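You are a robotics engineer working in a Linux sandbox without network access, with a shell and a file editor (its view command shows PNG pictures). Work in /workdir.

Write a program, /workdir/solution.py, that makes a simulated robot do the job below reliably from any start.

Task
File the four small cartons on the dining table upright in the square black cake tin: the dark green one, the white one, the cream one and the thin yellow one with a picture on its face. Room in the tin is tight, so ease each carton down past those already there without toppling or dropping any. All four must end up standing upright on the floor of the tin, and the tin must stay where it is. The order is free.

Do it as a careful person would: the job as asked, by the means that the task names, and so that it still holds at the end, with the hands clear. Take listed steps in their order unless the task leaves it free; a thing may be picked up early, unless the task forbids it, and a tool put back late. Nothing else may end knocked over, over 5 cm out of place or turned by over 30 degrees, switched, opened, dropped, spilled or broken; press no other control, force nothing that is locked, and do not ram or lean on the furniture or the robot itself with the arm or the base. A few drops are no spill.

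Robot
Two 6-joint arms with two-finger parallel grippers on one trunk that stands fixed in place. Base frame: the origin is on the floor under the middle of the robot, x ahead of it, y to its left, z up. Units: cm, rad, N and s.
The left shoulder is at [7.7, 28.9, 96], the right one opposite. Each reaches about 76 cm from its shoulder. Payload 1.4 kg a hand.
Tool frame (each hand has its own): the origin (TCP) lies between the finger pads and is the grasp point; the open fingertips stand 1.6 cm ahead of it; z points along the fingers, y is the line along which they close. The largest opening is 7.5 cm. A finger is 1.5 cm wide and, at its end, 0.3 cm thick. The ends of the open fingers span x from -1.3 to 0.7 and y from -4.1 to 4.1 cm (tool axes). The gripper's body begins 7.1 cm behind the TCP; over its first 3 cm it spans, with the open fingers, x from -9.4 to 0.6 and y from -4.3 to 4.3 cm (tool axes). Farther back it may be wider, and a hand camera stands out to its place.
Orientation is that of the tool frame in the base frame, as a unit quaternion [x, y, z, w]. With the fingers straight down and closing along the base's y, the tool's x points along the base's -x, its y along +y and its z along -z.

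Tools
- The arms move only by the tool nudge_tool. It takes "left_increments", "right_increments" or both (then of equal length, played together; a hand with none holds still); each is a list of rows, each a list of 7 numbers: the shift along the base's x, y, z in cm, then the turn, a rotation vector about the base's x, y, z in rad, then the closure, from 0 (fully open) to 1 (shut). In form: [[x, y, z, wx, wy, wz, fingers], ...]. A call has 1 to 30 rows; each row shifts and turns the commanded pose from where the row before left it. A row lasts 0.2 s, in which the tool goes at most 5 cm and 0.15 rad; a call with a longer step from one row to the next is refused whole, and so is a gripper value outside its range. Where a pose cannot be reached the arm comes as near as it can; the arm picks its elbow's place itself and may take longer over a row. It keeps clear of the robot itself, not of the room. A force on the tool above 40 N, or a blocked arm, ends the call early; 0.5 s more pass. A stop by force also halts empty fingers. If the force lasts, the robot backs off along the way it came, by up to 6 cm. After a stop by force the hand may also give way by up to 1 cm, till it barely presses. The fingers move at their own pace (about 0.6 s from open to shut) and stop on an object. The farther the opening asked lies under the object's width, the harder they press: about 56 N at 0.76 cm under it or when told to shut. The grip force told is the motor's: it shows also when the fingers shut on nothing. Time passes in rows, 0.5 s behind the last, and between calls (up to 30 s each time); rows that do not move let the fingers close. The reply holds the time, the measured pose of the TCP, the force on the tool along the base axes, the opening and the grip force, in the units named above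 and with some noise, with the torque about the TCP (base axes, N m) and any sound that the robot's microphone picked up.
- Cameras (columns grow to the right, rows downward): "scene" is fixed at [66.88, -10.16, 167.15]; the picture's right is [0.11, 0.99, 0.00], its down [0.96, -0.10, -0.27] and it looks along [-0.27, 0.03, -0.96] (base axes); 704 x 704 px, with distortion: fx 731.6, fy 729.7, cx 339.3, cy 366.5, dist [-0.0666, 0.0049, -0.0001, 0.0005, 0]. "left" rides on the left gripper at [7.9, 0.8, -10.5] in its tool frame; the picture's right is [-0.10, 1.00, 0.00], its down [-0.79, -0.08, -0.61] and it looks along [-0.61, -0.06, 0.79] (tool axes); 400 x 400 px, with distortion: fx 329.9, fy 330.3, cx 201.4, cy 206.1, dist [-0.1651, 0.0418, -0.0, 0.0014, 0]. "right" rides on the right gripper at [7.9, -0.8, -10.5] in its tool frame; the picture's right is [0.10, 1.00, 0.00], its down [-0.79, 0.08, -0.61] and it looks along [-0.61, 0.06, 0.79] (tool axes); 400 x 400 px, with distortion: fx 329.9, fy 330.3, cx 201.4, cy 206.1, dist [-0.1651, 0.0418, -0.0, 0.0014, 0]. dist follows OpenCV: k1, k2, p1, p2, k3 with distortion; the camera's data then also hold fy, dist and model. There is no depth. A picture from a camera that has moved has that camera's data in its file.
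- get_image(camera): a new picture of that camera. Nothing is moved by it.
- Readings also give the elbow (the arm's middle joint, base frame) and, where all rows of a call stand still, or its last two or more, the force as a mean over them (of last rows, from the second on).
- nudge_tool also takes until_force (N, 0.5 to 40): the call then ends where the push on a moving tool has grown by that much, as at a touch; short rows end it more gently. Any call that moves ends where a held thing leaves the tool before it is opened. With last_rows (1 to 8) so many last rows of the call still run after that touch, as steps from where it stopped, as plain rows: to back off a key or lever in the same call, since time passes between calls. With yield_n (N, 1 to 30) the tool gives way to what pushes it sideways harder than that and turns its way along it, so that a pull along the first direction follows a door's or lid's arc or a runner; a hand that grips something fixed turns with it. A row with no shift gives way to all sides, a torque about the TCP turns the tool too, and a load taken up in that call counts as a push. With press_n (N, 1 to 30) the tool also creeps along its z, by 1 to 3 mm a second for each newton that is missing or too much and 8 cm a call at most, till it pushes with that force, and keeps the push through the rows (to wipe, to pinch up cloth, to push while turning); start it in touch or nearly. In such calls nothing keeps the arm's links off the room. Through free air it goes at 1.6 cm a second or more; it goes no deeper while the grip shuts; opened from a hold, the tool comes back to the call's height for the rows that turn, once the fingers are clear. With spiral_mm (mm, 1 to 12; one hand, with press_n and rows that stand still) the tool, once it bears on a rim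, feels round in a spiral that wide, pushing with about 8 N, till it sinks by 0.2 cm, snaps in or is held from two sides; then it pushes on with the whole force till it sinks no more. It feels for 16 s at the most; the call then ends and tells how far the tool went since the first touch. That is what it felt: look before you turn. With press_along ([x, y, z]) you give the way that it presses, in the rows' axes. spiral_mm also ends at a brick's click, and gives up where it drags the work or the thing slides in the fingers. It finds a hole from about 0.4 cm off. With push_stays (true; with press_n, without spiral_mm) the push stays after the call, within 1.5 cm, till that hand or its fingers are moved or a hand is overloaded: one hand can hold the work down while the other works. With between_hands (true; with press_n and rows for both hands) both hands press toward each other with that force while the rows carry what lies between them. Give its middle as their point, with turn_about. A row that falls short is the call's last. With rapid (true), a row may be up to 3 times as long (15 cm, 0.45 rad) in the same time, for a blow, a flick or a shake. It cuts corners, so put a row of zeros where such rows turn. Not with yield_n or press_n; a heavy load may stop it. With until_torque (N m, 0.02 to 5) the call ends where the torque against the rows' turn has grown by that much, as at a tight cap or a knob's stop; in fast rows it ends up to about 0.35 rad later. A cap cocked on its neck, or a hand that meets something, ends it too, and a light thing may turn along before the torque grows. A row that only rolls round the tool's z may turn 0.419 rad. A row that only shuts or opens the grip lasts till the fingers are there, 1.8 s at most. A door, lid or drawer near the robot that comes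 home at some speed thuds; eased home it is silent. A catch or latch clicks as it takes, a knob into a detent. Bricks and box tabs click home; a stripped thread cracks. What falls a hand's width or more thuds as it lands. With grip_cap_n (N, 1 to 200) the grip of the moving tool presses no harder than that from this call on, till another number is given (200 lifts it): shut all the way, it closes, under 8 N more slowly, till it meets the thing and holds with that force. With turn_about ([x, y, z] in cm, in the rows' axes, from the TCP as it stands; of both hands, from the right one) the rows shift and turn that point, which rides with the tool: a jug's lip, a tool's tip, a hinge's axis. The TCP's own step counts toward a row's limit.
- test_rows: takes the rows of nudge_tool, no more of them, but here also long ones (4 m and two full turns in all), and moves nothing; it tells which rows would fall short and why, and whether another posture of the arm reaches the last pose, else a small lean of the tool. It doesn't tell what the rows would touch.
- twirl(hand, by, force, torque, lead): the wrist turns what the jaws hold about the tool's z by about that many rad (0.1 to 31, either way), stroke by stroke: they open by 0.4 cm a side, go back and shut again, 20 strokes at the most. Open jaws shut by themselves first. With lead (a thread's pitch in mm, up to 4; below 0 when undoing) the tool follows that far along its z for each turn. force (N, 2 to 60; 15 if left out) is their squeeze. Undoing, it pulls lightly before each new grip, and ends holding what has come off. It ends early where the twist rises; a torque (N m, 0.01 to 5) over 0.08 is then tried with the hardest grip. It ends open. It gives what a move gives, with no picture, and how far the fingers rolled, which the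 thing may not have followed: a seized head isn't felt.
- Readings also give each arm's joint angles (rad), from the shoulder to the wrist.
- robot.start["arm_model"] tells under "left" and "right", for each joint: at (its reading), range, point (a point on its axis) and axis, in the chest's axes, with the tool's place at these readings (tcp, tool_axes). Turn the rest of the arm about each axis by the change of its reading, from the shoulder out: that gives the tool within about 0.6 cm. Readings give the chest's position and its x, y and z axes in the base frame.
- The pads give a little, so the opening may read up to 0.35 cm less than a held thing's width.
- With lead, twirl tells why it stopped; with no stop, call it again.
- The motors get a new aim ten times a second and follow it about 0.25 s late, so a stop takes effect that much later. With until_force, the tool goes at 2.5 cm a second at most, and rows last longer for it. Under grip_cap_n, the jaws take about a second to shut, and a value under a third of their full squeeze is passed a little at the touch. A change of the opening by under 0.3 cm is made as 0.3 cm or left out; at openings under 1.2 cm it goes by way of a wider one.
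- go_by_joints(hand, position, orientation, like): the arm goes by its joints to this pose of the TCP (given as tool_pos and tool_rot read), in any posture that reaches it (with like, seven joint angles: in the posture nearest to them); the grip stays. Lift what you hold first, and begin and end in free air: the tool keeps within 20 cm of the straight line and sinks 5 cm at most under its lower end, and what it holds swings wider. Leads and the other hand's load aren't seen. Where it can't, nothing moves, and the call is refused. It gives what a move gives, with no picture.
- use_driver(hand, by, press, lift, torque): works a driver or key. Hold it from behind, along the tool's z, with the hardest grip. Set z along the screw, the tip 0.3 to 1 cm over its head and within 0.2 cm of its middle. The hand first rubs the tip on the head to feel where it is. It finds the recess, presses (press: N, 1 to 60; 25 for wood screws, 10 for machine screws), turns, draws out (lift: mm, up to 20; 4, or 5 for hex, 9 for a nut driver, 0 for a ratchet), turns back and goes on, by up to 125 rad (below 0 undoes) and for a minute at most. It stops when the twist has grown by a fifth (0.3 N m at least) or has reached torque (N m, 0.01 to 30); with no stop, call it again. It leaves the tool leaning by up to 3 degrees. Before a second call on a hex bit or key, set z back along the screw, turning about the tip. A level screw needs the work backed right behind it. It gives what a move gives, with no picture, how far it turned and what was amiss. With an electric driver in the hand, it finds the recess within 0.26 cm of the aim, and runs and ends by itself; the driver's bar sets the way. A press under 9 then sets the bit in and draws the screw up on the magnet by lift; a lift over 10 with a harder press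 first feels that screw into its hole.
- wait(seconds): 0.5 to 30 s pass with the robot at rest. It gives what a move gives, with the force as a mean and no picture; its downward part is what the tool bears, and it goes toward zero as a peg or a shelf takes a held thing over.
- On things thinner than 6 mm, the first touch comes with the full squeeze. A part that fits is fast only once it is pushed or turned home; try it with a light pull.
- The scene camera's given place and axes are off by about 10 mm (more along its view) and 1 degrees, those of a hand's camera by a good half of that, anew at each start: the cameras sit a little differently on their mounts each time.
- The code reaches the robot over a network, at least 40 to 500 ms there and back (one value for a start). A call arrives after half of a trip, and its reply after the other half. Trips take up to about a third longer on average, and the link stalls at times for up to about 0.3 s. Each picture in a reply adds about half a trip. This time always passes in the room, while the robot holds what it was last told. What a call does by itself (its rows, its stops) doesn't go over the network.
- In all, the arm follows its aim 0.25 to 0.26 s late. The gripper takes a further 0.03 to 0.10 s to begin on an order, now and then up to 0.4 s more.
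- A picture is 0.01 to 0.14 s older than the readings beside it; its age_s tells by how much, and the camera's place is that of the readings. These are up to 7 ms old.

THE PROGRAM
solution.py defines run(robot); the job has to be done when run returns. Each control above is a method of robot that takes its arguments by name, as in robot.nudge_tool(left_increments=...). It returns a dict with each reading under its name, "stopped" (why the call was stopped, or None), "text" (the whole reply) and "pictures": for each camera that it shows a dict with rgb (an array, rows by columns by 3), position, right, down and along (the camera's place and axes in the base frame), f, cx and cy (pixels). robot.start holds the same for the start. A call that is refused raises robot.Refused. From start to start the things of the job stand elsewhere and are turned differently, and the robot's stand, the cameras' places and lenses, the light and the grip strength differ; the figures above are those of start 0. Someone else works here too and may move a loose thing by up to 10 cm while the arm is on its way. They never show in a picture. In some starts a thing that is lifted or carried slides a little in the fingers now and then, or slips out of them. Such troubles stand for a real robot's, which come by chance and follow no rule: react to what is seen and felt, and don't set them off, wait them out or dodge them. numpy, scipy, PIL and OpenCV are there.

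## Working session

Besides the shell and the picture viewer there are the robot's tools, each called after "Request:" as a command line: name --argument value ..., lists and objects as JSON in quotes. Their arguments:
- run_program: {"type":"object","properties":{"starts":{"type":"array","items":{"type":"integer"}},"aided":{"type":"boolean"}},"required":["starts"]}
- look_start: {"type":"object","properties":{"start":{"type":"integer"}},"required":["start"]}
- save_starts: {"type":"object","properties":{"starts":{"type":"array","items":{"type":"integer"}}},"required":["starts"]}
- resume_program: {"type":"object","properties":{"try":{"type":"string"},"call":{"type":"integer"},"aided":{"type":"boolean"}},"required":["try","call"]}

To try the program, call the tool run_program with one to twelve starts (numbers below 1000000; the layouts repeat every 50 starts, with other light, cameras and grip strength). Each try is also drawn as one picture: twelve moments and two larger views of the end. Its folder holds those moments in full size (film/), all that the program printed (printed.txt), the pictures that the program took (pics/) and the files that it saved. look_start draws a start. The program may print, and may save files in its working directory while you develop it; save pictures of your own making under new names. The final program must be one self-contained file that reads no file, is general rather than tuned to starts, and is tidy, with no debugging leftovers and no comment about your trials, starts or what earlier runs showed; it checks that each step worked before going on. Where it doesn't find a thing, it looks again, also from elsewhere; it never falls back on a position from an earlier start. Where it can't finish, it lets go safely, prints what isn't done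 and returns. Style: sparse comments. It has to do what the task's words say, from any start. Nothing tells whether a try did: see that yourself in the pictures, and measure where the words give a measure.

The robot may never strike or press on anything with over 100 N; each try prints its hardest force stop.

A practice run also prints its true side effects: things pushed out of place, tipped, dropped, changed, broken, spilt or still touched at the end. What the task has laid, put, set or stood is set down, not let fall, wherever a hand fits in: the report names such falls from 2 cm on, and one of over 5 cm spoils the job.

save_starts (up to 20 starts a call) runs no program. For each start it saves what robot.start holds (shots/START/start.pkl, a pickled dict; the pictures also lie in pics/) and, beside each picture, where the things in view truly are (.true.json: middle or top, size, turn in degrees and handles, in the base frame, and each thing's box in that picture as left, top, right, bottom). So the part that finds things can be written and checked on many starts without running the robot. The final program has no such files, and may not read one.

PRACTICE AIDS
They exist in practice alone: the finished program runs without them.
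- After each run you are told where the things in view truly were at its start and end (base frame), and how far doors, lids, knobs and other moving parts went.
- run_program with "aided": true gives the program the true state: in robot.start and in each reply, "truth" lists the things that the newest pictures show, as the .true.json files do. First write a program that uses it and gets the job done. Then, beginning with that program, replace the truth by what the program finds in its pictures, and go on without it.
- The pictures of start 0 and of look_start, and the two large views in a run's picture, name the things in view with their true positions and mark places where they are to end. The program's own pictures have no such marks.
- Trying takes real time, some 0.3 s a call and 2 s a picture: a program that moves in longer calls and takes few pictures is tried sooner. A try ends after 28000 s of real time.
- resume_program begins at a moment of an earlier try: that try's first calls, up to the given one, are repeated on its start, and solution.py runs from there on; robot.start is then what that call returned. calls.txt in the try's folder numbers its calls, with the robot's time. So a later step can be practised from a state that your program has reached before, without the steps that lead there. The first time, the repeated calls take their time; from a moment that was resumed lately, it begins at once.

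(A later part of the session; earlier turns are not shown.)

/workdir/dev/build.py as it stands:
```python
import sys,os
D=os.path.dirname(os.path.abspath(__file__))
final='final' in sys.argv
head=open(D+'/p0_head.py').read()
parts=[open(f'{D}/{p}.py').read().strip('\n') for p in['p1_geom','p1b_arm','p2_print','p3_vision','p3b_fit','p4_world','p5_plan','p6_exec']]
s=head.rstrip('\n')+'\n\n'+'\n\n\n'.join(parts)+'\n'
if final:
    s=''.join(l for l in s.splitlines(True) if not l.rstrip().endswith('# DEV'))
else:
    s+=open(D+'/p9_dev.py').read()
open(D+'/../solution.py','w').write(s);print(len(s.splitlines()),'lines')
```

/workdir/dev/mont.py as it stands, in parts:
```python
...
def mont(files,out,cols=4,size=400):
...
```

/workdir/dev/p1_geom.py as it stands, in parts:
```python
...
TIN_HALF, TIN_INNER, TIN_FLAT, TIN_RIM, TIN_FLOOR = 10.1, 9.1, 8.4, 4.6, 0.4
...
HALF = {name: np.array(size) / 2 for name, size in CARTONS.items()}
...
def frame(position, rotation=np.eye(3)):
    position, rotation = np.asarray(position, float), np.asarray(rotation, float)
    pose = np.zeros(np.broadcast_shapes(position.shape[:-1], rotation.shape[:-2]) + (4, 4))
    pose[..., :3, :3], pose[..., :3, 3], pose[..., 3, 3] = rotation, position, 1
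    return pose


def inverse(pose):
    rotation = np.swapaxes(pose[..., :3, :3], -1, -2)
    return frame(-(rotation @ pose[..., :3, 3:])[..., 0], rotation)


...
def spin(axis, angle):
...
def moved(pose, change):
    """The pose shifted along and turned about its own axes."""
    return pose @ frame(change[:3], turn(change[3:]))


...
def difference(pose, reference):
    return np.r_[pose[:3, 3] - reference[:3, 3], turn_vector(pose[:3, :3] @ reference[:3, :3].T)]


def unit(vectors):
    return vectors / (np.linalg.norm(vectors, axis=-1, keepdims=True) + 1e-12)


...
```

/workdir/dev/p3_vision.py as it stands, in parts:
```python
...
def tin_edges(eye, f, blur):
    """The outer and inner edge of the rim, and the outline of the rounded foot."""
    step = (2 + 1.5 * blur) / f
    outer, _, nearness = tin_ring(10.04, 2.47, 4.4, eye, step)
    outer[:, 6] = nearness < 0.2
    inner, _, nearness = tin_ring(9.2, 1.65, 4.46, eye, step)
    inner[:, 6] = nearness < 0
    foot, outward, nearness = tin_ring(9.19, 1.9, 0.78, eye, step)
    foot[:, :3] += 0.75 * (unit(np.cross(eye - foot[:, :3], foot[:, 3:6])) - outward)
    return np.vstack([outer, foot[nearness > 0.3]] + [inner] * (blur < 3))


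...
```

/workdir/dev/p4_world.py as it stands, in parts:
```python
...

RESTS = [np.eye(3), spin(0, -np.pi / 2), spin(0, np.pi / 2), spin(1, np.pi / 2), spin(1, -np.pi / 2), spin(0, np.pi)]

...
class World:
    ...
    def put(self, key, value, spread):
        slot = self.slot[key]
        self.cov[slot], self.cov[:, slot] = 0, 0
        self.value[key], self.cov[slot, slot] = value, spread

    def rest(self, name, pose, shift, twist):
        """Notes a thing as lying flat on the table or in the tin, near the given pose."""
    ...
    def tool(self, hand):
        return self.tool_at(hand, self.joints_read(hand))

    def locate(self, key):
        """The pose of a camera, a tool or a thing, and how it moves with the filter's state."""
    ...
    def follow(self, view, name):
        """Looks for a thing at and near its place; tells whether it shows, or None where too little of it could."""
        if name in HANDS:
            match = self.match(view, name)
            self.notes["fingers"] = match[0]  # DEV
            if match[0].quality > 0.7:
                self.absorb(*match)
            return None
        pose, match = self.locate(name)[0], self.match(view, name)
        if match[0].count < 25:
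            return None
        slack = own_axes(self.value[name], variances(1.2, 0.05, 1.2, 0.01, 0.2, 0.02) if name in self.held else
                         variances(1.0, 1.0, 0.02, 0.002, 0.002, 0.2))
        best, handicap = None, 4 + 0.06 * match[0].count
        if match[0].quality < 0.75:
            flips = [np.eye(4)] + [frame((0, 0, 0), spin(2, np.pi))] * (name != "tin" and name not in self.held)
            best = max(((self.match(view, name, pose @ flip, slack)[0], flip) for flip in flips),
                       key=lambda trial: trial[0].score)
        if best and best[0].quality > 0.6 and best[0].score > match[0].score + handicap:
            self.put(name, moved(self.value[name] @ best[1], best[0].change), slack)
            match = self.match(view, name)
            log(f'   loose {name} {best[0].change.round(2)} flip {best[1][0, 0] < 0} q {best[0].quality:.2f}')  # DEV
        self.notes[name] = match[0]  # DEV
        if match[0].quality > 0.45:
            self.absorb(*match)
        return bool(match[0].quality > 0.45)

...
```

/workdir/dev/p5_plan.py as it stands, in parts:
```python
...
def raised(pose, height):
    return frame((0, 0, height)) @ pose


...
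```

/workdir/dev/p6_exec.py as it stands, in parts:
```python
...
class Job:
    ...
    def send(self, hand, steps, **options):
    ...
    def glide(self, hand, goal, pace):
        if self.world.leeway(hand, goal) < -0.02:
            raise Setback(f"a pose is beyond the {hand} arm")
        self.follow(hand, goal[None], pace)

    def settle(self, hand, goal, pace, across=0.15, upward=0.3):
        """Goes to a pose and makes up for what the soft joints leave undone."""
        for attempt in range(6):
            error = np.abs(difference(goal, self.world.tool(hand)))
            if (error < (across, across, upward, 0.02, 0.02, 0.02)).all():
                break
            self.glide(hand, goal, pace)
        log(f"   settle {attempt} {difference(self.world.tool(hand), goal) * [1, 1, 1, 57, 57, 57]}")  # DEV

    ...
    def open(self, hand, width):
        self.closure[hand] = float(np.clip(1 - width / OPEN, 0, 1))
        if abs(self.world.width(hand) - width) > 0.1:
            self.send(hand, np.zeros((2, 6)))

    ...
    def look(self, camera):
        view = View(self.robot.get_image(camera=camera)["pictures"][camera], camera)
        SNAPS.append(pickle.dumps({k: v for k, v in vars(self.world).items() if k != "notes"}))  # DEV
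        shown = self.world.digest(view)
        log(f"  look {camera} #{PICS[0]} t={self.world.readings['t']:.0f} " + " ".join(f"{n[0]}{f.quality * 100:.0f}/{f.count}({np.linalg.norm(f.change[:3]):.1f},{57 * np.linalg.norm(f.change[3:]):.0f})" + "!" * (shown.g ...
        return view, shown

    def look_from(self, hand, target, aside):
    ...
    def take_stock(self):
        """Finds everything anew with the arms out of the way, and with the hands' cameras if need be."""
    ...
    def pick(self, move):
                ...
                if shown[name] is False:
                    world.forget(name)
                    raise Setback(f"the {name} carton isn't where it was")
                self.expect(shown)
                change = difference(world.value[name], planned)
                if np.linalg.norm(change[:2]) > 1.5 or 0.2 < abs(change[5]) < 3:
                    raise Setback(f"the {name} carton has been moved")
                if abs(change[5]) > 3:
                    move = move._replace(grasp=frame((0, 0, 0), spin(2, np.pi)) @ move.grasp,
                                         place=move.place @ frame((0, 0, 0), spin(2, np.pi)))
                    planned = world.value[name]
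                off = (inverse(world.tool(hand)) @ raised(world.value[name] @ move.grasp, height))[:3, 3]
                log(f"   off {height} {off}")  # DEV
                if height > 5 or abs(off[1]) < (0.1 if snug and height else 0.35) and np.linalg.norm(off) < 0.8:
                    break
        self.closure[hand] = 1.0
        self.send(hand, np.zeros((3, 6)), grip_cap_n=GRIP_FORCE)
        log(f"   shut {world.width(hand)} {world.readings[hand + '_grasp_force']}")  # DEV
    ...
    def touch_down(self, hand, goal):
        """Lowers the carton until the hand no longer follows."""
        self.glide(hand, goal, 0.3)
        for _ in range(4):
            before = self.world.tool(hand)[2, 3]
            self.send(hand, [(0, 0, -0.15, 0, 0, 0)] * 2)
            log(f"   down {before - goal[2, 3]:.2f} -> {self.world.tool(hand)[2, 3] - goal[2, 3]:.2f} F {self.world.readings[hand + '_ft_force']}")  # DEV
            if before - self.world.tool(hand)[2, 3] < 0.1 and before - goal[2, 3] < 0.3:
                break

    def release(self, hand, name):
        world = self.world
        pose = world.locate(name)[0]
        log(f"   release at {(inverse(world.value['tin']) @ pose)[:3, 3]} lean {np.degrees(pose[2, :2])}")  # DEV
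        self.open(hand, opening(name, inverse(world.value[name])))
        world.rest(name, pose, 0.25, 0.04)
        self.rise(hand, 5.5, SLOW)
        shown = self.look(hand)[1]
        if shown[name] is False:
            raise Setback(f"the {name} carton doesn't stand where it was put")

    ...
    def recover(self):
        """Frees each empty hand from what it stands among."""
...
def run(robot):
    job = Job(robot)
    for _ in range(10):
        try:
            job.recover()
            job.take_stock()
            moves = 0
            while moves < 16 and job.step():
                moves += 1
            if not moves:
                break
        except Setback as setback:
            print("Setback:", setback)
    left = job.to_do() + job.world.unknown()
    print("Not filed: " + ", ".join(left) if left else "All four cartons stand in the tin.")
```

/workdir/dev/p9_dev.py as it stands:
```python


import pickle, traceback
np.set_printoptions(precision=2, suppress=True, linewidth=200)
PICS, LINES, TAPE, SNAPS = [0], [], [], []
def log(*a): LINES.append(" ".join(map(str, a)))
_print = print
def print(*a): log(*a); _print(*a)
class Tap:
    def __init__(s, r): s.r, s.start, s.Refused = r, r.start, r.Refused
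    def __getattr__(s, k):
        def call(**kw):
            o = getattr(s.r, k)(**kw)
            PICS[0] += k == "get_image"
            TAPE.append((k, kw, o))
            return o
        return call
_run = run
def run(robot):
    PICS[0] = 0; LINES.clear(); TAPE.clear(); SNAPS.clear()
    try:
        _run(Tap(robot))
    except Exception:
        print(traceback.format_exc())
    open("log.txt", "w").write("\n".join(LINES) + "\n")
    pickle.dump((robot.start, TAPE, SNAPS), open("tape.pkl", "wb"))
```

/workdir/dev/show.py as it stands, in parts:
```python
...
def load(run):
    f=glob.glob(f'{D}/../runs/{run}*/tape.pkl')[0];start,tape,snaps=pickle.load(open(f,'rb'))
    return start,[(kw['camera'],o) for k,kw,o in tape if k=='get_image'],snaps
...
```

Request:
run_program --starts '[50]'

```text
start 50: the program ran to its end; ended at 246 s after 126 calls; force stops 0; side effects: none; picture: runs/006_start50/film.png
truly, at the start (base frame, cm): box of stock cubes middle [44.0, -14.7, 80.5], turned -144.0 degrees; cake tin1 top [59.0, -3.4, 76.4], turned 152.0 degrees; box of bay leaves middle [42.3, 4.2, 81.0], turned -27.0 degrees; box of dried yeast middle [52.8, -19.4, 80.7], turned -60.0 degrees; box of cake candles middle [29.6, 4.5, 81.0], turned -82.0 degrees; napkin middle [20.9, 28.3, 76.1], its own corners [[42.2, 30.9, 76.2], [20.0, 48.3, 76.4], [1.6, 26.3, 76.1], [23.6, 8.9, 76.1]], 100% lying open; square cake tin middle [59.0, -3.4, 78.2], turned 152.0 degrees; apple middle [50.3, 40.4, 79.1], turned 135.0 degrees; apple middle [61.0, 39.4, 79.2], turned 136.0 degrees
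truly, at the end (base frame, cm): box of stock cubes middle [60.7, -9.0, 80.9], turned -118.0 degrees; cake tin1 top [59.0, -3.4, 76.4], turned 152.0 degrees; box of bay leaves middle [57.2, 2.1, 81.4], turned -28.0 degrees; box of dried yeast middle [53.5, -5.3, 81.1], turned 62.0 degrees; box of cake candles middle [65.1, -1.9, 81.4], turned -28.0 degrees; apple middle [50.3, 40.4, 79.1], turned 135.0 degrees; napkin middle [20.9, 28.3, 76.1], its own corners [[42.2, 30.9, 76.2], [20.0, 48.3, 76.4], [1.6, 26.3, 76.1], [23.6, 8.9, 76.1]], 100% lying open; apple middle [61.0, 39.4, 79.2], turned 136.0 degrees
All four cartons stand in the tin.
```

```bash
cd /workdir; grep -v "route\|settle [012]" runs/006_start50/log.txt | cut -c1-150
```

```text
  look scene #1 t=8 
   found tin 1.11 at [57.6 -4.4 77.1] up [-0.  0.  1.]
   found green 0.96 at [ 42.3 -15.6  80.6] up [ 0. -0.  1.]
   found yellow 0.96 at [27.4  4.2 81. ] up [ 0. -0.  1.]
   found cream 0.94 at [ 51.4 -20.5  80.8] up [ 0. -0.  1.]
   found white 0.93 at [40.5  3.9 81. ] up [-0. -0.  1.]
MOVE white left tilt 50 span 3.5 to [ 3.83 -4.5   5.4 ] cost 3.2
  look left #2 t=21 f82/123(0.0,0) g90/295(2.6,6) w94/197(0.1,0) t76/274(0.1,0) c60/33(0.1,0)
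  look left #3 t=24 f76/123(0.0,0) w83/244(0.3,0) g81/89(0.0,0) c79/114(0.0,0) t66/345(0.1,0)
MOVE yellow left tilt 50 span 2.0 to [ 4.33 -4.5   5.4 ] cost 3.1
  look left #4 t=31 f64/122(0.0,0) g86/315(0.5,0) y77/146(0.1,0) c76/44(0.1,0) w83/29(0.1,0)
   off 7.5 [-0.72 -0.25 -0.37]
  look left #5 t=39 f69/122(0.0,0) g88/286(0.1,0) w78/38(0.1,0) c82/26(0.0,0) y71/161(0.1,0)
   off 0 [-0.03  0.13  0.08]
   shut 1.94 7.3
  look left #6 t=54 y78/164(0.2,1) t93/115(0.7,1)
   in hand [-0.19  0.01  0.06 -0.19 -0.34  0.28] w 1.94
   settle 3 [ 0.04 -0.02  0.31 -0.32 -0.05 -0.05]
  look left #7 t=61 y87/163(0.0,1) t92/231(0.2,0)
   in hand [-0.16  0.01  0.03 -0.22  0.16  0.32] w 1.94
   down 0.48 -> 0.20 F [3.0, -2.0, -0.4]
   down 0.20 -> 0.28 F [2.9, -2.4, -0.1]
   release at [ 4.29 -4.64  5.66] lean [ 0.56 -0.05]
  look left #8 t=73 f71/122(0.0,0) y86/127(0.2,0) t87/149(0.1,0)
MOVE white left tilt 40 span 3.5 to [3.83 4.5  5.4 ] cost 2.0
  look left #9 t=81 f74/123(0.0,0) g89/230(0.3,0) w96/144(0.0,0) y78/115(0.1,0) t78/310(0.1,0) c82/91(0.0,0)
   off 7.5 [0.37 0.05 0.33]
  look left #10 t=89 f69/123(0.0,0) w78/197(0.1,0) g90/196(0.1,0) t86/124(0.0,0)
   off 0 [0.13 0.1  0.09]
   shut 3.4 12.5
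  look left #11 t=100 w81/202(0.1,0) t93/158(0.1,0)
   in hand [-0.1   0.01  0.09 -0.12 -0.14  0.13] w 3.4
  look left #12 t=105 w87/195(0.0,0) t71/244(0.1,0)
   in hand [-0.13  0.01  0.11 -0.14 -0.07  0.14] w 3.4
   settle 5 [-0.07  0.05 -0.34  0.16  0.21 -0.06]
   down 0.68 -> 0.68 F [0.3, -0.9, 1.1]
   down 0.68 -> 0.71 F [3.2, -1.5, 0.5]
   down 0.71 -> 0.56 F [-0.4, -0.5, 0.9]
   down 0.56 -> 0.45 F [3.0, -1.3, 1.3]
   release at [3.83 4.1  5.86] lean [ 1.32 -0.  ]
  look left #13 t=123 f77/123(0.0,0) w89/164(0.2,0) t81/204(0.1,0) y88/53(0.1,0)
MOVE cream right tilt 30 span 3.0 to [-4.    4.    5.15] cost 1.4
  look right #14 t=136 f77/132(0.0,0) g87/353(1.6,2) w87/113(0.1,0) c81/168(0.0,0) t74/324(0.1,0) y70/147(0.0,0)
  look right #15 t=140 f78/133(0.0,0) c84/373(0.2,1) y84/244(0.2,0) g82/203(0.1,0) w81/200(0.0,0) t85/164(0.1,0)
MOVE cream right tilt 30 span 3.0 to [-4.    4.    5.15] cost 1.5
  look right #16 t=146 f83/144(0.0,0) c87/162(0.2,0) t97/45(0.1,0)
   off 7.5 [ 0.01 -0.14  0.07]
   loose green [ 0.11 -0.25 -0.    0.    0.    0.02] flip False q 0.73
  look right #17 t=153 f80/144(0.0,0) c81/251(0.2,0) g72/25(0.0,0)
   off 0 [-0.01 -0.18  0.22]
   shut 2.92 13.9
  look right #18 t=169 y84/358(0.6,1) c74/242(0.1,0) t88/111(0.1,0)
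   in hand [-0.05  0.02 -0.1   0.16  0.14  0.14] w 2.92
  look right #19 t=176 y91/286(0.2,0) c76/238(0.0,0) t97/97(0.0,0)
   in hand [-0.07  0.03 -0.1   0.19  0.08  0.17] w 2.92
   settle 3 [ 0.04  0.02 -0.15 -0.02  0.05 -0.16]
   down 0.36 -> 0.20 F [1.7, 0.4, 1.0]
   down 0.20 -> 0.04 F [2.8, 0.3, 0.6]
   down 0.04 -> -0.00 F [2.5, 1.4, 3.3]
   release at [-3.93  4.    5.13] lean [ 0.22 -0.18]
  look right #20 t=190 f73/144(0.0,0) y89/234(0.1,0) c73/209(0.2,0) w74/161(0.1,0) t94/101(0.0,0)
MOVE green right tilt 50 span 3.5 to [-4.   -3.83  4.9 ] cost 0.8
  look right #21 t=199 f76/143(0.0,0) y85/191(0.4,0) g81/132(0.3,0) t90/227(0.1,0) w68/126(0.0,0) c72/133(0.0,0)
   off 7.5 [-0.04 -0.23  0.21]
  look right #22 t=206 f56/143(0.0,0) g89/176(0.1,0) t77/98(0.1,0)
   off 0 [-0.11  0.23 -0.07]
   shut 3.38 14.0
  look right #23 t=218 g77/184(0.2,0) w90/159(0.1,0) c93/107(0.1,0) t39/40(0.0,0)!
  look scene #24 t=218 y90/135(0.0,0) w98/95(0.0,0) t93/211(0.0,0)
   in hand [-0.21 -0.    0.06  0.02  0.06 -0.04] w 3.38
  look right #25 t=224 c90/220(0.2,0) g83/173(0.1,0) w80/86(0.0,0) t55/161(0.1,0) y74/25(0.1,0)
   in hand [-0.27  0.    0.09 -0.02 -0.12  0.09] w 3.38
   down 0.38 -> 0.04 F [1.2, 0.1, 0.9]
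   down 0.04 -> 0.10 F [-0.9, -0.6, 1.8]
   release at [-3.83 -4.06  4.98] lean [-0.42  0.11]
  look right #26 t=235 f78/144(0.0,0) c89/224(0.1,0) w85/120(0.0,0) y87/139(0.0,0) g86/143(0.2,0) t48/89(0.0,0)
  look scene #27 t=246 w90/188(0.0,0) y86/219(0.0,0) g88/155(0.1,0) c92/156(0.1,0) t85/450(0.0,0)
All four cartons stand in the tin.
```

View /workdir/runs/006_start50/film.png

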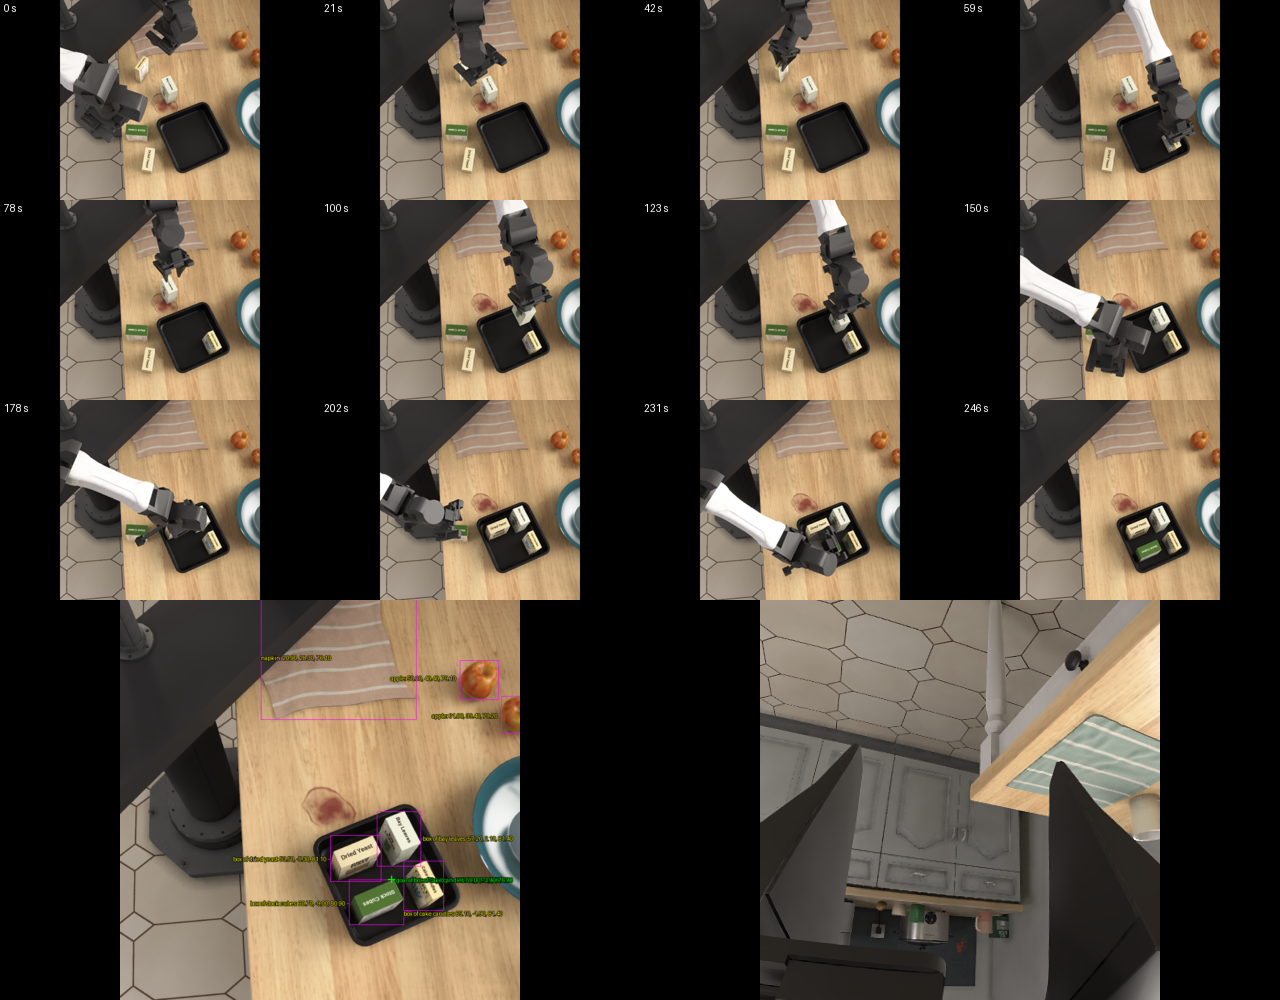

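```bash
cd /workdir/dev; python3 show.py 006 17 23 26 2>&1 | cut -c1-300; python3 - <<'E'
import pickle,cv2,numpy as np,mont
s,t=pickle.load(open('../runs/005_start50/tape.pkl','rb'));P=[o['pictures'][kw['camera']]['rgb'][...,::-1] for k,kw,o in t if k=='get_image']
mont.mont([P[4],P[5],P[12]],'../view/b.png',3,480)
cv2.imwrite('../view/a.png',np.vstack([cv2.imread('../view/a.png'),cv2.imread('../view/b.png')]))
E
```

```text
   loose green [ 0.11 -0.25 -0.    0.    0.    0.02] flip False q 0.73
17 right {'fingers': (0.8, 144, [0.02, 0.0, -0.02, -0.0, -0.0, -0.0]), 'cream': (0.81, 251, [0.16, -0.05, 0.0, -0.0, -0.01, 0.0]), 'green': (0.72, 25, [-0.01, -0.02, -0.0, 0.0, 0.0, -0.01])} {'cream': True, 'tin': None, 'green': True, 'white': None, 'yellow': None}
23 right {'green': (0.77, 184, [-0.19, 0.0, 0.13, 0.0, -0.0, 0.0]), 'white': (0.9, 159, [-0.06, 0.04, 0.08, 0.0, -0.0, 0.0]), 'cream': (0.93, 107, [-0.08, 0.07, -0.02, 0.0, -0.0, 0.0]), 'tin': (0.39, 40, [0.0, 0.01, -0.0, -0.0, -0.0, 0.0])} {'green': True, 'white': True, 'cream': True, 'tin': False,
26 right {'fingers': (0.78, 144, [0.02, 0.01, -0.01, -0.0, 0.0, 0.0]), 'cream': (0.89, 224, [-0.05, -0.01, -0.03, -0.0, 0.0, -0.0]), 'white': (0.85, 120, [0.03, 0.03, -0.01, 0.0, -0.0, 0.0]), 'yellow': (0.87, 139, [-0.03, 0.03, 0.02, 0.0, -0.0, 0.0]), 'green': (0.86, 143, [0.23, -0.0, -0.02, 0.0, -0
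```

View /workdir/view/a.png

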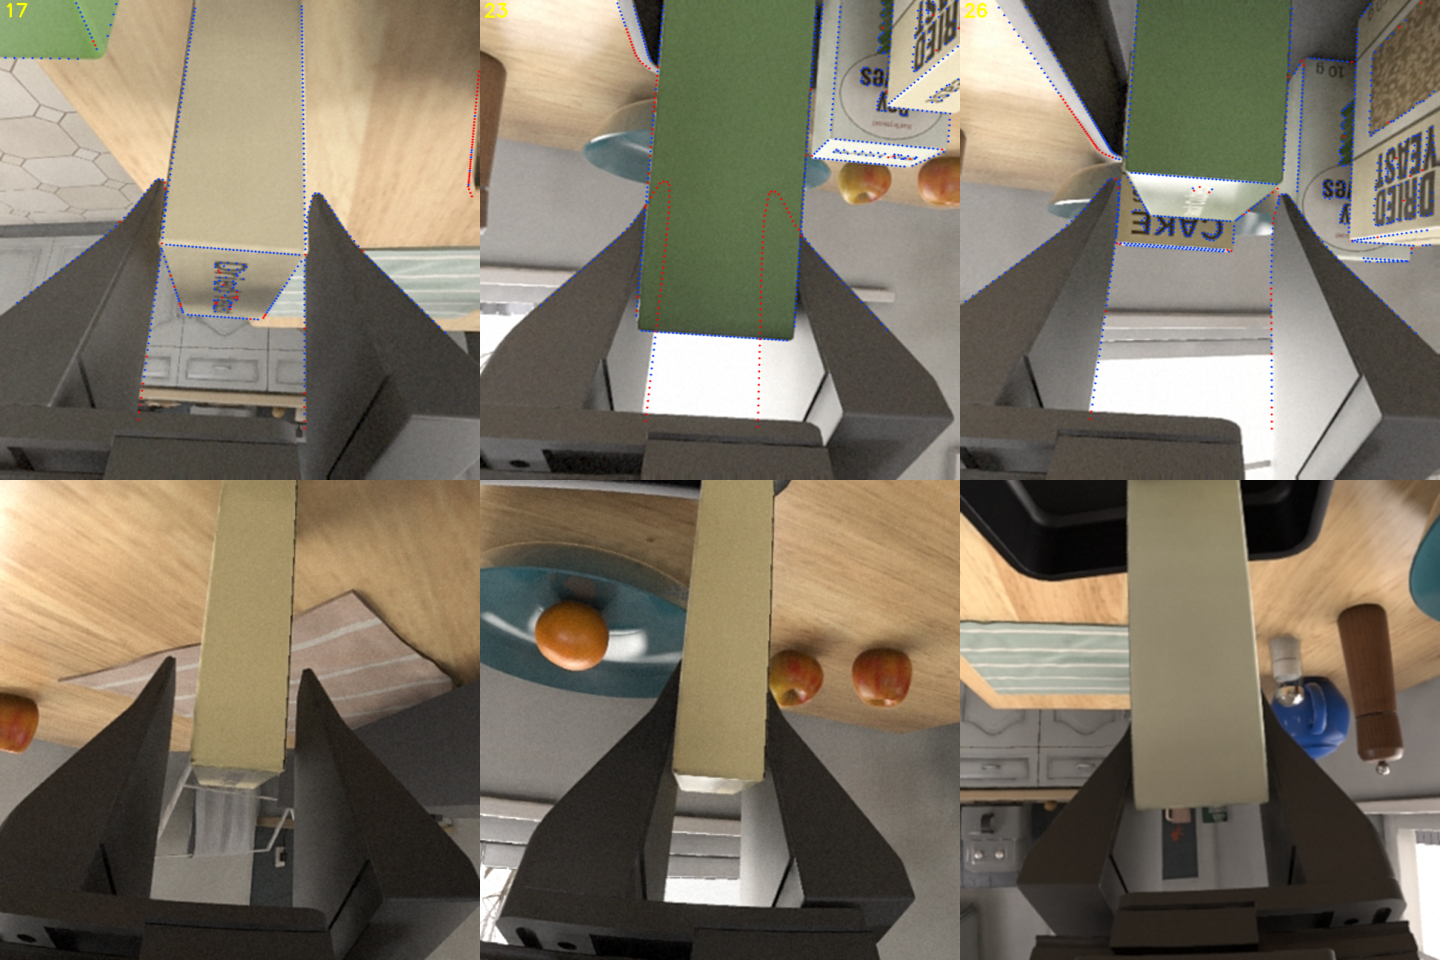

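```bash
cd /workdir/dev; python3 - <<'E'
s=open('p3_vision.py').read()
s=s.replace('''    return np.vstack([outer, foot[nearness > 0.3]] + [inner] * (blur < 3))''','''    for rim in (outer, inner):
        rim[:, 6] *= unit(eye - rim[:, :3])[:, 2] > 0.65  # seen at a slant, the rim may shine
    return np.vstack([outer, foot[nearness > 0.3]] + [inner] * (blur < 3))''')
open('p3_vision.py','w').write(s)
s=open('p4_world.py').read()
a=s.index("        best, handicap = None");b=s.index('        self.notes[name] = match[0]  # DEV\n        if match[0].quality > 0.45')
s=s[:a]+'''        if match[0].quality < 0.78 and match[0].count > 50:
            fit, value = self.match(view, name, pose, slack)[0], self.value[name]
            if name != "tin" and name not in self.held:
                flipped = self.match(view, name, pose @ HALF_TURN, slack)[0]
                if flipped.score > fit.score + 6 and flipped.quality > fit.quality + 0.05:
                    fit, value = flipped, value @ HALF_TURN
            if fit.quality > max(0.6, match[0].quality + 0.1) and fit.score > match[0].score + 8:
                log(f"   loose {name} {fit.change.round(2)} flip {value is not self.value[name]} q {match[0].quality:.2f} -> {fit.quality:.2f}")  # DEV
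                self.put(name, moved(value, fit.change), slack)
                match = self.match(view, name)
'''+s[b:]
s=s.replace("RESTS = [","HALF_TURN = frame((0, 0, 0), spin(2, np.pi))\nRESTS = [")
open('p4_world.py','w').write(s)
s=open('p6_exec.py').read()
s=s.replace('''                    move = move._replace(grasp=frame((0, 0, 0), spin(2, np.pi)) @ move.grasp,
                                         place=move.place @ frame((0, 0, 0), spin(2, np.pi)))''','''                    move = move._replace(grasp=HALF_TURN @ move.grasp, place=move.place @ HALF_TURN)''')
s=s.replace('''            error = np.abs(difference(goal, self.world.tool(hand)))
            if (error''','''            tool = self.world.tool(hand)
            if 0 < goal[2, 3] - tool[2, 3] < 2 * upward:
                goal = raised(goal, tool[2, 3] - goal[2, 3])
            error = np.abs(difference(goal, tool))
            if (error''')
a=s.index('        """Lowers the carton until');b=s.index("    def release(")
s=s[:a]+'''        """Lowers the carton a little past where it should bear; the soft joints take up the rest."""
        self.glide(hand, raised(goal, -0.3), 0.3)
        for _ in range(3):
            height = self.world.tool(hand)[2, 3] - goal[2, 3]
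            log(f"   down {height:.2f} F {self.world.readings[hand + '_ft_force']}")  # DEV
            self.send(hand, [(0, 0, -0.2, 0, 0, 0)] * 2)
            if max(height, 0) - self.world.tool(hand)[2, 3] + goal[2, 3] < 0.1 and height < 0.2:
                break

'''+s[b:]
s=s.replace('''        log(f"   release at {(inverse(world.value['tin']) @ pose)[:3, 3]} lean {np.degrees(pose[2, :2])}")  # DEV''','''        log(f"   release at {(inverse(world.value['tin']) @ pose)[:3, 3] - (0, 0, HALF[name][2] + TIN_FLOOR)} lean {np.degrees(pose[2, :2])} F {world.readings[hand + '_ft_force']}")  # DEV''')
s=s.replace('''        return view, shown
''','''        audit(self.world)  # DEV
        return view, shown
''')
s=s.replace('''            job.recover()
            job.take_stock()
''','''            if not job.world.held:
                job.recover()
                job.take_stock()
''')
open('p6_exec.py','w').write(s)
s=open('p9_dev.py').read()
s=s.replace("class Tap:",'''NAMES = {'box of stock cubes': 'green', 'box of bay leaves': 'white', 'box of dried yeast': 'cream', 'box of cake candles': 'yellow'}
TRUE = {}
def audit(W):
    o = TAPE[-1][2]
    if "truth" not in o: return
    out = ""
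    for t in list(TAPE[0][2].get("truth", [])) * (not TRUE) + list(o["truth"]):
        if t["name"] == "cake tin1": TRUE["tin"] = np.array(t["top"][:2] + [76.]), t["yaw"], 0
        if t["name"] in NAMES:
            n = NAMES[t["name"]]; new = np.array(t["centre"]), t["yaw"], t["tilt"]
            if n in TRUE and n not in W.held and np.linalg.norm(new[0] - TRUE[n][0]) > 0.15 and n not in TRUE.get("was", []): out += f" TRUE-MOVED {n} {new[0] - TRUE[n][0]} tilt {t['tilt']}"
            TRUE[n] = new
    TRUE["was"] = list(W.held)
    if "tin" in W.value and "tin" in TRUE:
        T = W.value["tin"]; dy = (np.degrees(np.arctan2(T[1, 0], T[0, 0])) - TRUE["tin"][1] + 45) % 90 - 45
        for t in o["truth"]:
            n = NAMES.get(t["name"])
            if n in W.value and n in W.notes and W.notes[n].count > 24:
                P = W.locate(n)[0]; e = P[:3, 3] - T[:3, 3] - spin(2, np.radians(dy)) @ (TRUE[n][0] - TRUE["tin"][0])
                ey = (np.degrees(np.arctan2(P[1, 0], P[0, 0])) - dy - t["yaw"] + 180) % 360 - 180
                if n in W.held or np.linalg.norm(e) > 0.4 or abs(ey) > 3 or t["tilt"] > 1: out += f" {n[0]}err {e.round(1)} yaw {ey:.0f} tilt {t['tilt']}"
    if out: log("     true:" + out)
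class Tap:''').replace("SNAPS.clear()","SNAPS.clear(); TRUE.clear()")
open('p9_dev.py','w').write(s)
E
python3 build.py
```

```text
1342 lines
```

Request:
run_program --starts '[51,53,58,61,66,73]' --aided true

```text
start 51: the program ran to its end; ended at 224 s after 118 calls; force stops 0; side effects: none; picture: runs/007_start51/film.png
truly, at the start (base frame, cm): box of stock cubes middle [46.0, -11.0, 80.5], turned 26.0 degrees; cake tin1 top [54.1, 7.7, 76.4], turned -144.0 degrees; box of bay leaves middle [41.9, -3.8, 81.0], turned 145.0 degrees; box of dried yeast middle [52.1, -18.5, 80.7], turned 155.0 degrees; box of cake candles middle [31.9, 7.8, 81.0], turned 0.0 degrees; napkin middle [24.4, 31.8, 76.1], its own corners [[45.8, 34.4, 76.2], [23.6, 51.8, 76.4], [5.2, 29.8, 76.1], [27.2, 12.4, 76.1]], 100% lying open; square cake tin middle [54.1, 7.7, 78.2], turned -144.0 degrees; left dining table drawer middle [43.7, 30.7, 64.4], slid to 0.0 (shut 0.0, open 60.5); apple middle [53.9, 43.9, 79.1], turned 135.0 degrees
truly, at the end (base frame, cm): box of stock cubes middle [48.8, 8.7, 80.9], turned 37.0 degrees; cake tin1 top [54.1, 7.7, 76.4], turned -144.0 degrees; box of bay leaves middle [60.5, 6.3, 81.4], turned 126.0 degrees; box of dried yeast middle [53.2, 2.1, 81.1], turned -143.0 degrees; box of cake candles middle [55.2, 14.1, 81.4], turned 36.0 degrees; napkin middle [24.4, 31.8, 76.1], its own corners [[45.8, 34.4, 76.2], [23.6, 51.8, 76.4], [5.2, 29.8, 76.1], [27.2, 12.4, 76.1]], 100% lying open; apple middle [53.9, 43.9, 79.1], turned 135.0 degrees
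truly, parts that move: left dining table drawer slides from 0 (shut) to 605 (open) mm: 0 at the start, 0 to 0 on the way, 0 at the end; right dining table drawer slides from 0 (shut) to 605 (open) mm: 0 at the start, 0 to 0 on the way, 0 at the end
All four cartons stand in the tin.

start 53: the program ran to its end; ended at 258 s after 116 calls; force stops 0; side effects: none; picture: runs/007_start53/film.png
truly, at the start (base frame, cm): box of stock cubes middle [46.9, -5.2, 80.5], turned -136.0 degrees; cake tin1 top [64.5, 5.4, 76.4], turned 92.0 degrees; box of bay leaves middle [44.1, 13.9, 81.0], turned 28.0 degrees; box of dried yeast middle [54.1, -14.2, 80.7], turned 63.0 degrees; box of cake candles middle [34.3, 5.3, 81.0], turned 131.0 degrees; napkin middle [24.4, 38.9, 76.1], its own corners [[45.8, 41.5, 76.2], [23.6, 58.9, 76.4], [5.2, 36.9, 76.1], [27.2, 19.5, 76.1]], 100% lying open; square cake tin middle [64.5, 5.4, 78.2], turned 92.0 degrees
truly, at the end (base frame, cm): box of stock cubes middle [60.8, 9.3, 80.9], turned -178.0 degrees; box of bay leaves middle [69.5, 11.3, 81.4], turned 2.0 degrees; box of dried yeast middle [61.1, -0.3, 81.1], turned 2.0 degrees; box of cake candles middle [64.7, 3.3, 81.4], turned -178.0 degrees; napkin middle [24.4, 38.9, 76.1], its own corners [[45.8, 41.5, 76.2], [23.6, 58.9, 76.4], [5.2, 36.9, 76.1], [27.2, 19.5, 76.1]], 100% lying open; apple middle [53.9, 51.0, 79.1], turned 135.0 degrees; apple middle [64.5, 50.0, 79.2], turned 136.0 degrees
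truly, parts that move: left dining table drawer slides from 0 (shut) to 605 (open) mm: 0 at the start, 0 to 0 on the way, 0 at the end; right dining table drawer slides from 0 (shut) to 605 (open) mm: 0 at the start, 0 to 0 on the way, 0 at the end
All four cartons stand in the tin.

start 58: the program ran to its end; ended at 261 s after 116 calls; force stops 0; side effects: none; picture: runs/007_start58/film.png
truly, at the start (base frame, cm): box of stock cubes middle [49.5, -9.5, 80.5], turned -152.0 degrees; cake tin1 top [67.7, 7.8, 76.4], turned 138.0 degrees; box of bay leaves middle [47.7, 2.1, 81.0], turned 124.0 degrees; box of dried yeast middle [69.8, -20.6, 80.7], turned 115.0 degrees; box of cake candles middle [39.4, 15.9, 81.0], turned -9.0 degrees; napkin middle [27.9, 35.3, 76.1], its own corners [[49.3, 38.0, 76.2], [27.1, 55.4, 76.4], [8.7, 33.4, 76.1], [30.7, 16.0, 76.1]], 100% lying open; square cake tin middle [67.7, 7.8, 78.2], turned 138.0 degrees; left dining table drawer middle [47.2, 34.2, 64.4], slid to 0.0 (shut 0.0, open 60.5)
truly, at the end (base frame, cm): box of stock cubes middle [68.1, 2.2, 80.9], turned -132.0 degrees; cake tin1 top [67.7, 7.8, 76.4], turned 138.0 degrees; box of bay leaves middle [64.5, 10.8, 81.4], turned 139.0 degrees; box of dried yeast middle [61.0, 5.9, 81.1], turned 138.0 degrees; box of cake candles middle [70.9, 11.4, 81.4], turned -42.0 degrees; napkin middle [27.9, 35.3, 76.1], its own corners [[49.3, 38.0, 76.2], [27.1, 55.4, 76.4], [8.7, 33.4, 76.1], [30.7, 16.0, 76.1]], 100% lying open; apple middle [57.4, 47.5, 79.1], turned 135.0 degrees; left dining table drawer middle [47.2, 34.2, 64.4], slid to 0.0 (shut 0.0, open 60.5); apple middle [68.1, 46.5, 79.2], turned 136.0 degrees
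truly, parts that move: left dining table drawer slides from 0 (shut) to 605 (open) mm: 0 at the start, 0 to 0 on the way, 0 at the end; right dining table drawer slides from 0 (shut) to 605 (open) mm: 0 at the start, 0 to 0 on the way, 0 at the end
All four cartons stand in the tin.

start 61: the program ran to its end; ended at 221 s after 106 calls; force stops 0; side effects: cake candles1 is still touched; picture: runs/007_start61/film.png
truly, at the start (base frame, cm): box of stock cubes middle [58.5, -14.8, 80.5], turned 102.0 degrees; cake tin1 top [49.9, 11.2, 76.4], turned -39.0 degrees; box of bay leaves middle [45.6, -6.2, 81.0], turned 141.0 degrees; box of dried yeast middle [65.4, -12.5, 80.7], turned 137.0 degrees; box of cake candles middle [39.8, 2.1, 81.0], turned -24.0 degrees; napkin middle [27.9, 28.3, 76.1], its own corners [[49.3, 30.9, 76.2], [27.1, 48.3, 76.4], [8.7, 26.3, 76.1], [30.7, 8.9, 76.1]], 100% lying open; square cake tin middle [49.9, 11.2, 78.2], turned -39.0 degrees; left dining table drawer middle [47.2, 27.1, 64.4], slid to 0.0 (shut 0.0, open 60.5)
truly, at the end (base frame, cm): box of stock cubes middle [58.5, -14.8, 80.5], turned 102.0 degrees; cake tin1 top [49.9, 11.2, 76.4], turned -39.0 degrees; box of bay leaves middle [45.6, -6.2, 81.0], turned 141.0 degrees; box of dried yeast middle [65.4, -12.5, 80.7], turned 137.0 degrees; box of cake candles middle [35.5, 3.9, 81.0], turned -22.0 degrees; square cake tin middle [49.9, 11.2, 78.2], turned -39.0 degrees; napkin middle [27.9, 28.3, 76.1], its own corners [[49.3, 30.9, 76.2], [27.1, 48.3, 76.4], [8.7, 26.3, 76.1], [30.7, 8.9, 76.1]], 100% lying open; left dining table drawer middle [47.2, 27.1, 64.4], slid to 0.0 (shut 0.0, open 60.5)
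truly, parts that move: left dining table drawer slides from 0 (shut) to 605 (open) mm: 0 at the start, 0 to 0 on the way, 0 at the end
Setback: the yellow carton isn't where it was
Setback: the yellow carton isn't where it was
Setback: the yellow carton has been moved
Setback: the yellow carton has been moved
Setback: the yellow carton has been moved
Setback: the yellow carton has been moved
Setback: the yellow carton has been moved
Setback: the yellow carton has been moved
Setback: the yellow carton has been moved
Setback: the yellow carton isn't where it was
Not filed: green, white, cream, yellow

start 66: the program ran to its end; ended at 239 s after 113 calls; force stops 0; side effects: none; picture: runs/007_start66/film.png
truly, at the start (base frame, cm): box of stock cubes middle [42.1, -4.5, 80.5], turned -149.0 degrees; cake tin1 top [56.0, 4.2, 76.4], turned 44.0 degrees; box of bay leaves middle [33.9, 2.5, 81.0], turned -47.0 degrees; box of dried yeast middle [61.4, -11.7, 80.7], turned -88.0 degrees; box of cake candles middle [24.3, 8.6, 81.0], turned -154.0 degrees; napkin middle [20.9, 35.3, 76.1], its own corners [[42.2, 38.0, 76.2], [20.0, 55.4, 76.4], [1.6, 33.4, 76.1], [23.6, 16.0, 76.1]], 100% lying open; square cake tin middle [56.0, 4.2, 78.2], turned 44.0 degrees; left dining table drawer middle [40.1, 34.2, 64.4], slid to 0.0 (shut 0.0, open 60.5)
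truly, at the end (base frame, cm): box of stock cubes middle [56.3, 10.0, 80.9], turned 134.0 degrees; cake tin1 top [56.0, 4.2, 76.4], turned 44.0 degrees; box of bay leaves middle [61.9, 3.7, 81.4], turned -46.0 degrees; box of dried yeast middle [56.2, -1.4, 81.1], turned -45.0 degrees; box of cake candles middle [49.9, 4.6, 81.4], turned 134.0 degrees; napkin middle [20.9, 35.3, 76.1], its own corners [[42.2, 38.0, 76.2], [20.0, 55.4, 76.4], [1.6, 33.4, 76.1], [23.6, 16.0, 76.1]], 100% lying open
truly, parts that move: left dining table drawer slides from 0 (shut) to 605 (open) mm: 0 at the start, 0 to 0 on the way, 0 at the end
All four cartons stand in the tin.

start 73: the program ran to its end; ended at 209 s after 114 calls; force stops 0; side effects: none; picture: runs/007_start73/film.png
truly, at the start (base frame, cm): box of stock cubes middle [57.6, -15.1, 80.5], turned 178.0 degrees; cake tin1 top [70.6, -2.7, 76.4], turned -71.0 degrees; box of bay leaves middle [47.5, 4.2, 81.0], turned -92.0 degrees; box of dried yeast middle [64.8, -24.7, 80.7], turned 133.0 degrees; box of cake candles middle [33.9, 9.5, 81.0], turned -128.0 degrees; napkin middle [31.5, 31.8, 76.1], its own corners [[52.8, 34.4, 76.2], [30.6, 51.8, 76.4], [12.2, 29.8, 76.1], [34.2, 12.4, 76.1]], 100% lying open; left dining table drawer middle [50.7, 30.7, 64.4], slid to 0.0 (shut 0.0, open 60.5); square cake tin middle [70.6, -2.7, 78.2], turned -71.0 degrees
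truly, at the end (base frame, cm): box of stock cubes middle [65.1, 1.6, 80.9], turned -161.0 degrees; cake tin1 top [70.6, -2.7, 76.4], turned -71.0 degrees; box of bay leaves middle [67.1, -5.8, 81.4], turned -161.0 degrees; box of dried yeast middle [72.7, -8.4, 81.1], turned -161.0 degrees; box of cake candles middle [70.1, -0.6, 81.4], turned -161.0 degrees; napkin middle [31.5, 31.8, 76.1], its own corners [[52.8, 34.4, 76.2], [30.6, 51.8, 76.4], [12.2, 29.8, 76.1], [34.2, 12.4, 76.1]], 100% lying open; apple middle [60.9, 43.9, 79.1], turned 135.0 degrees
truly, parts that move: left dining table drawer slides from 0 (shut) to 605 (open) mm: 0 at the start, 0 to 0 on the way, 0 at the end; right dining table drawer slides from 0 (shut) to 605 (open) mm: 0 at the start, 0 to 0 on the way, 0 at the end
All four cartons stand in the tin.
```

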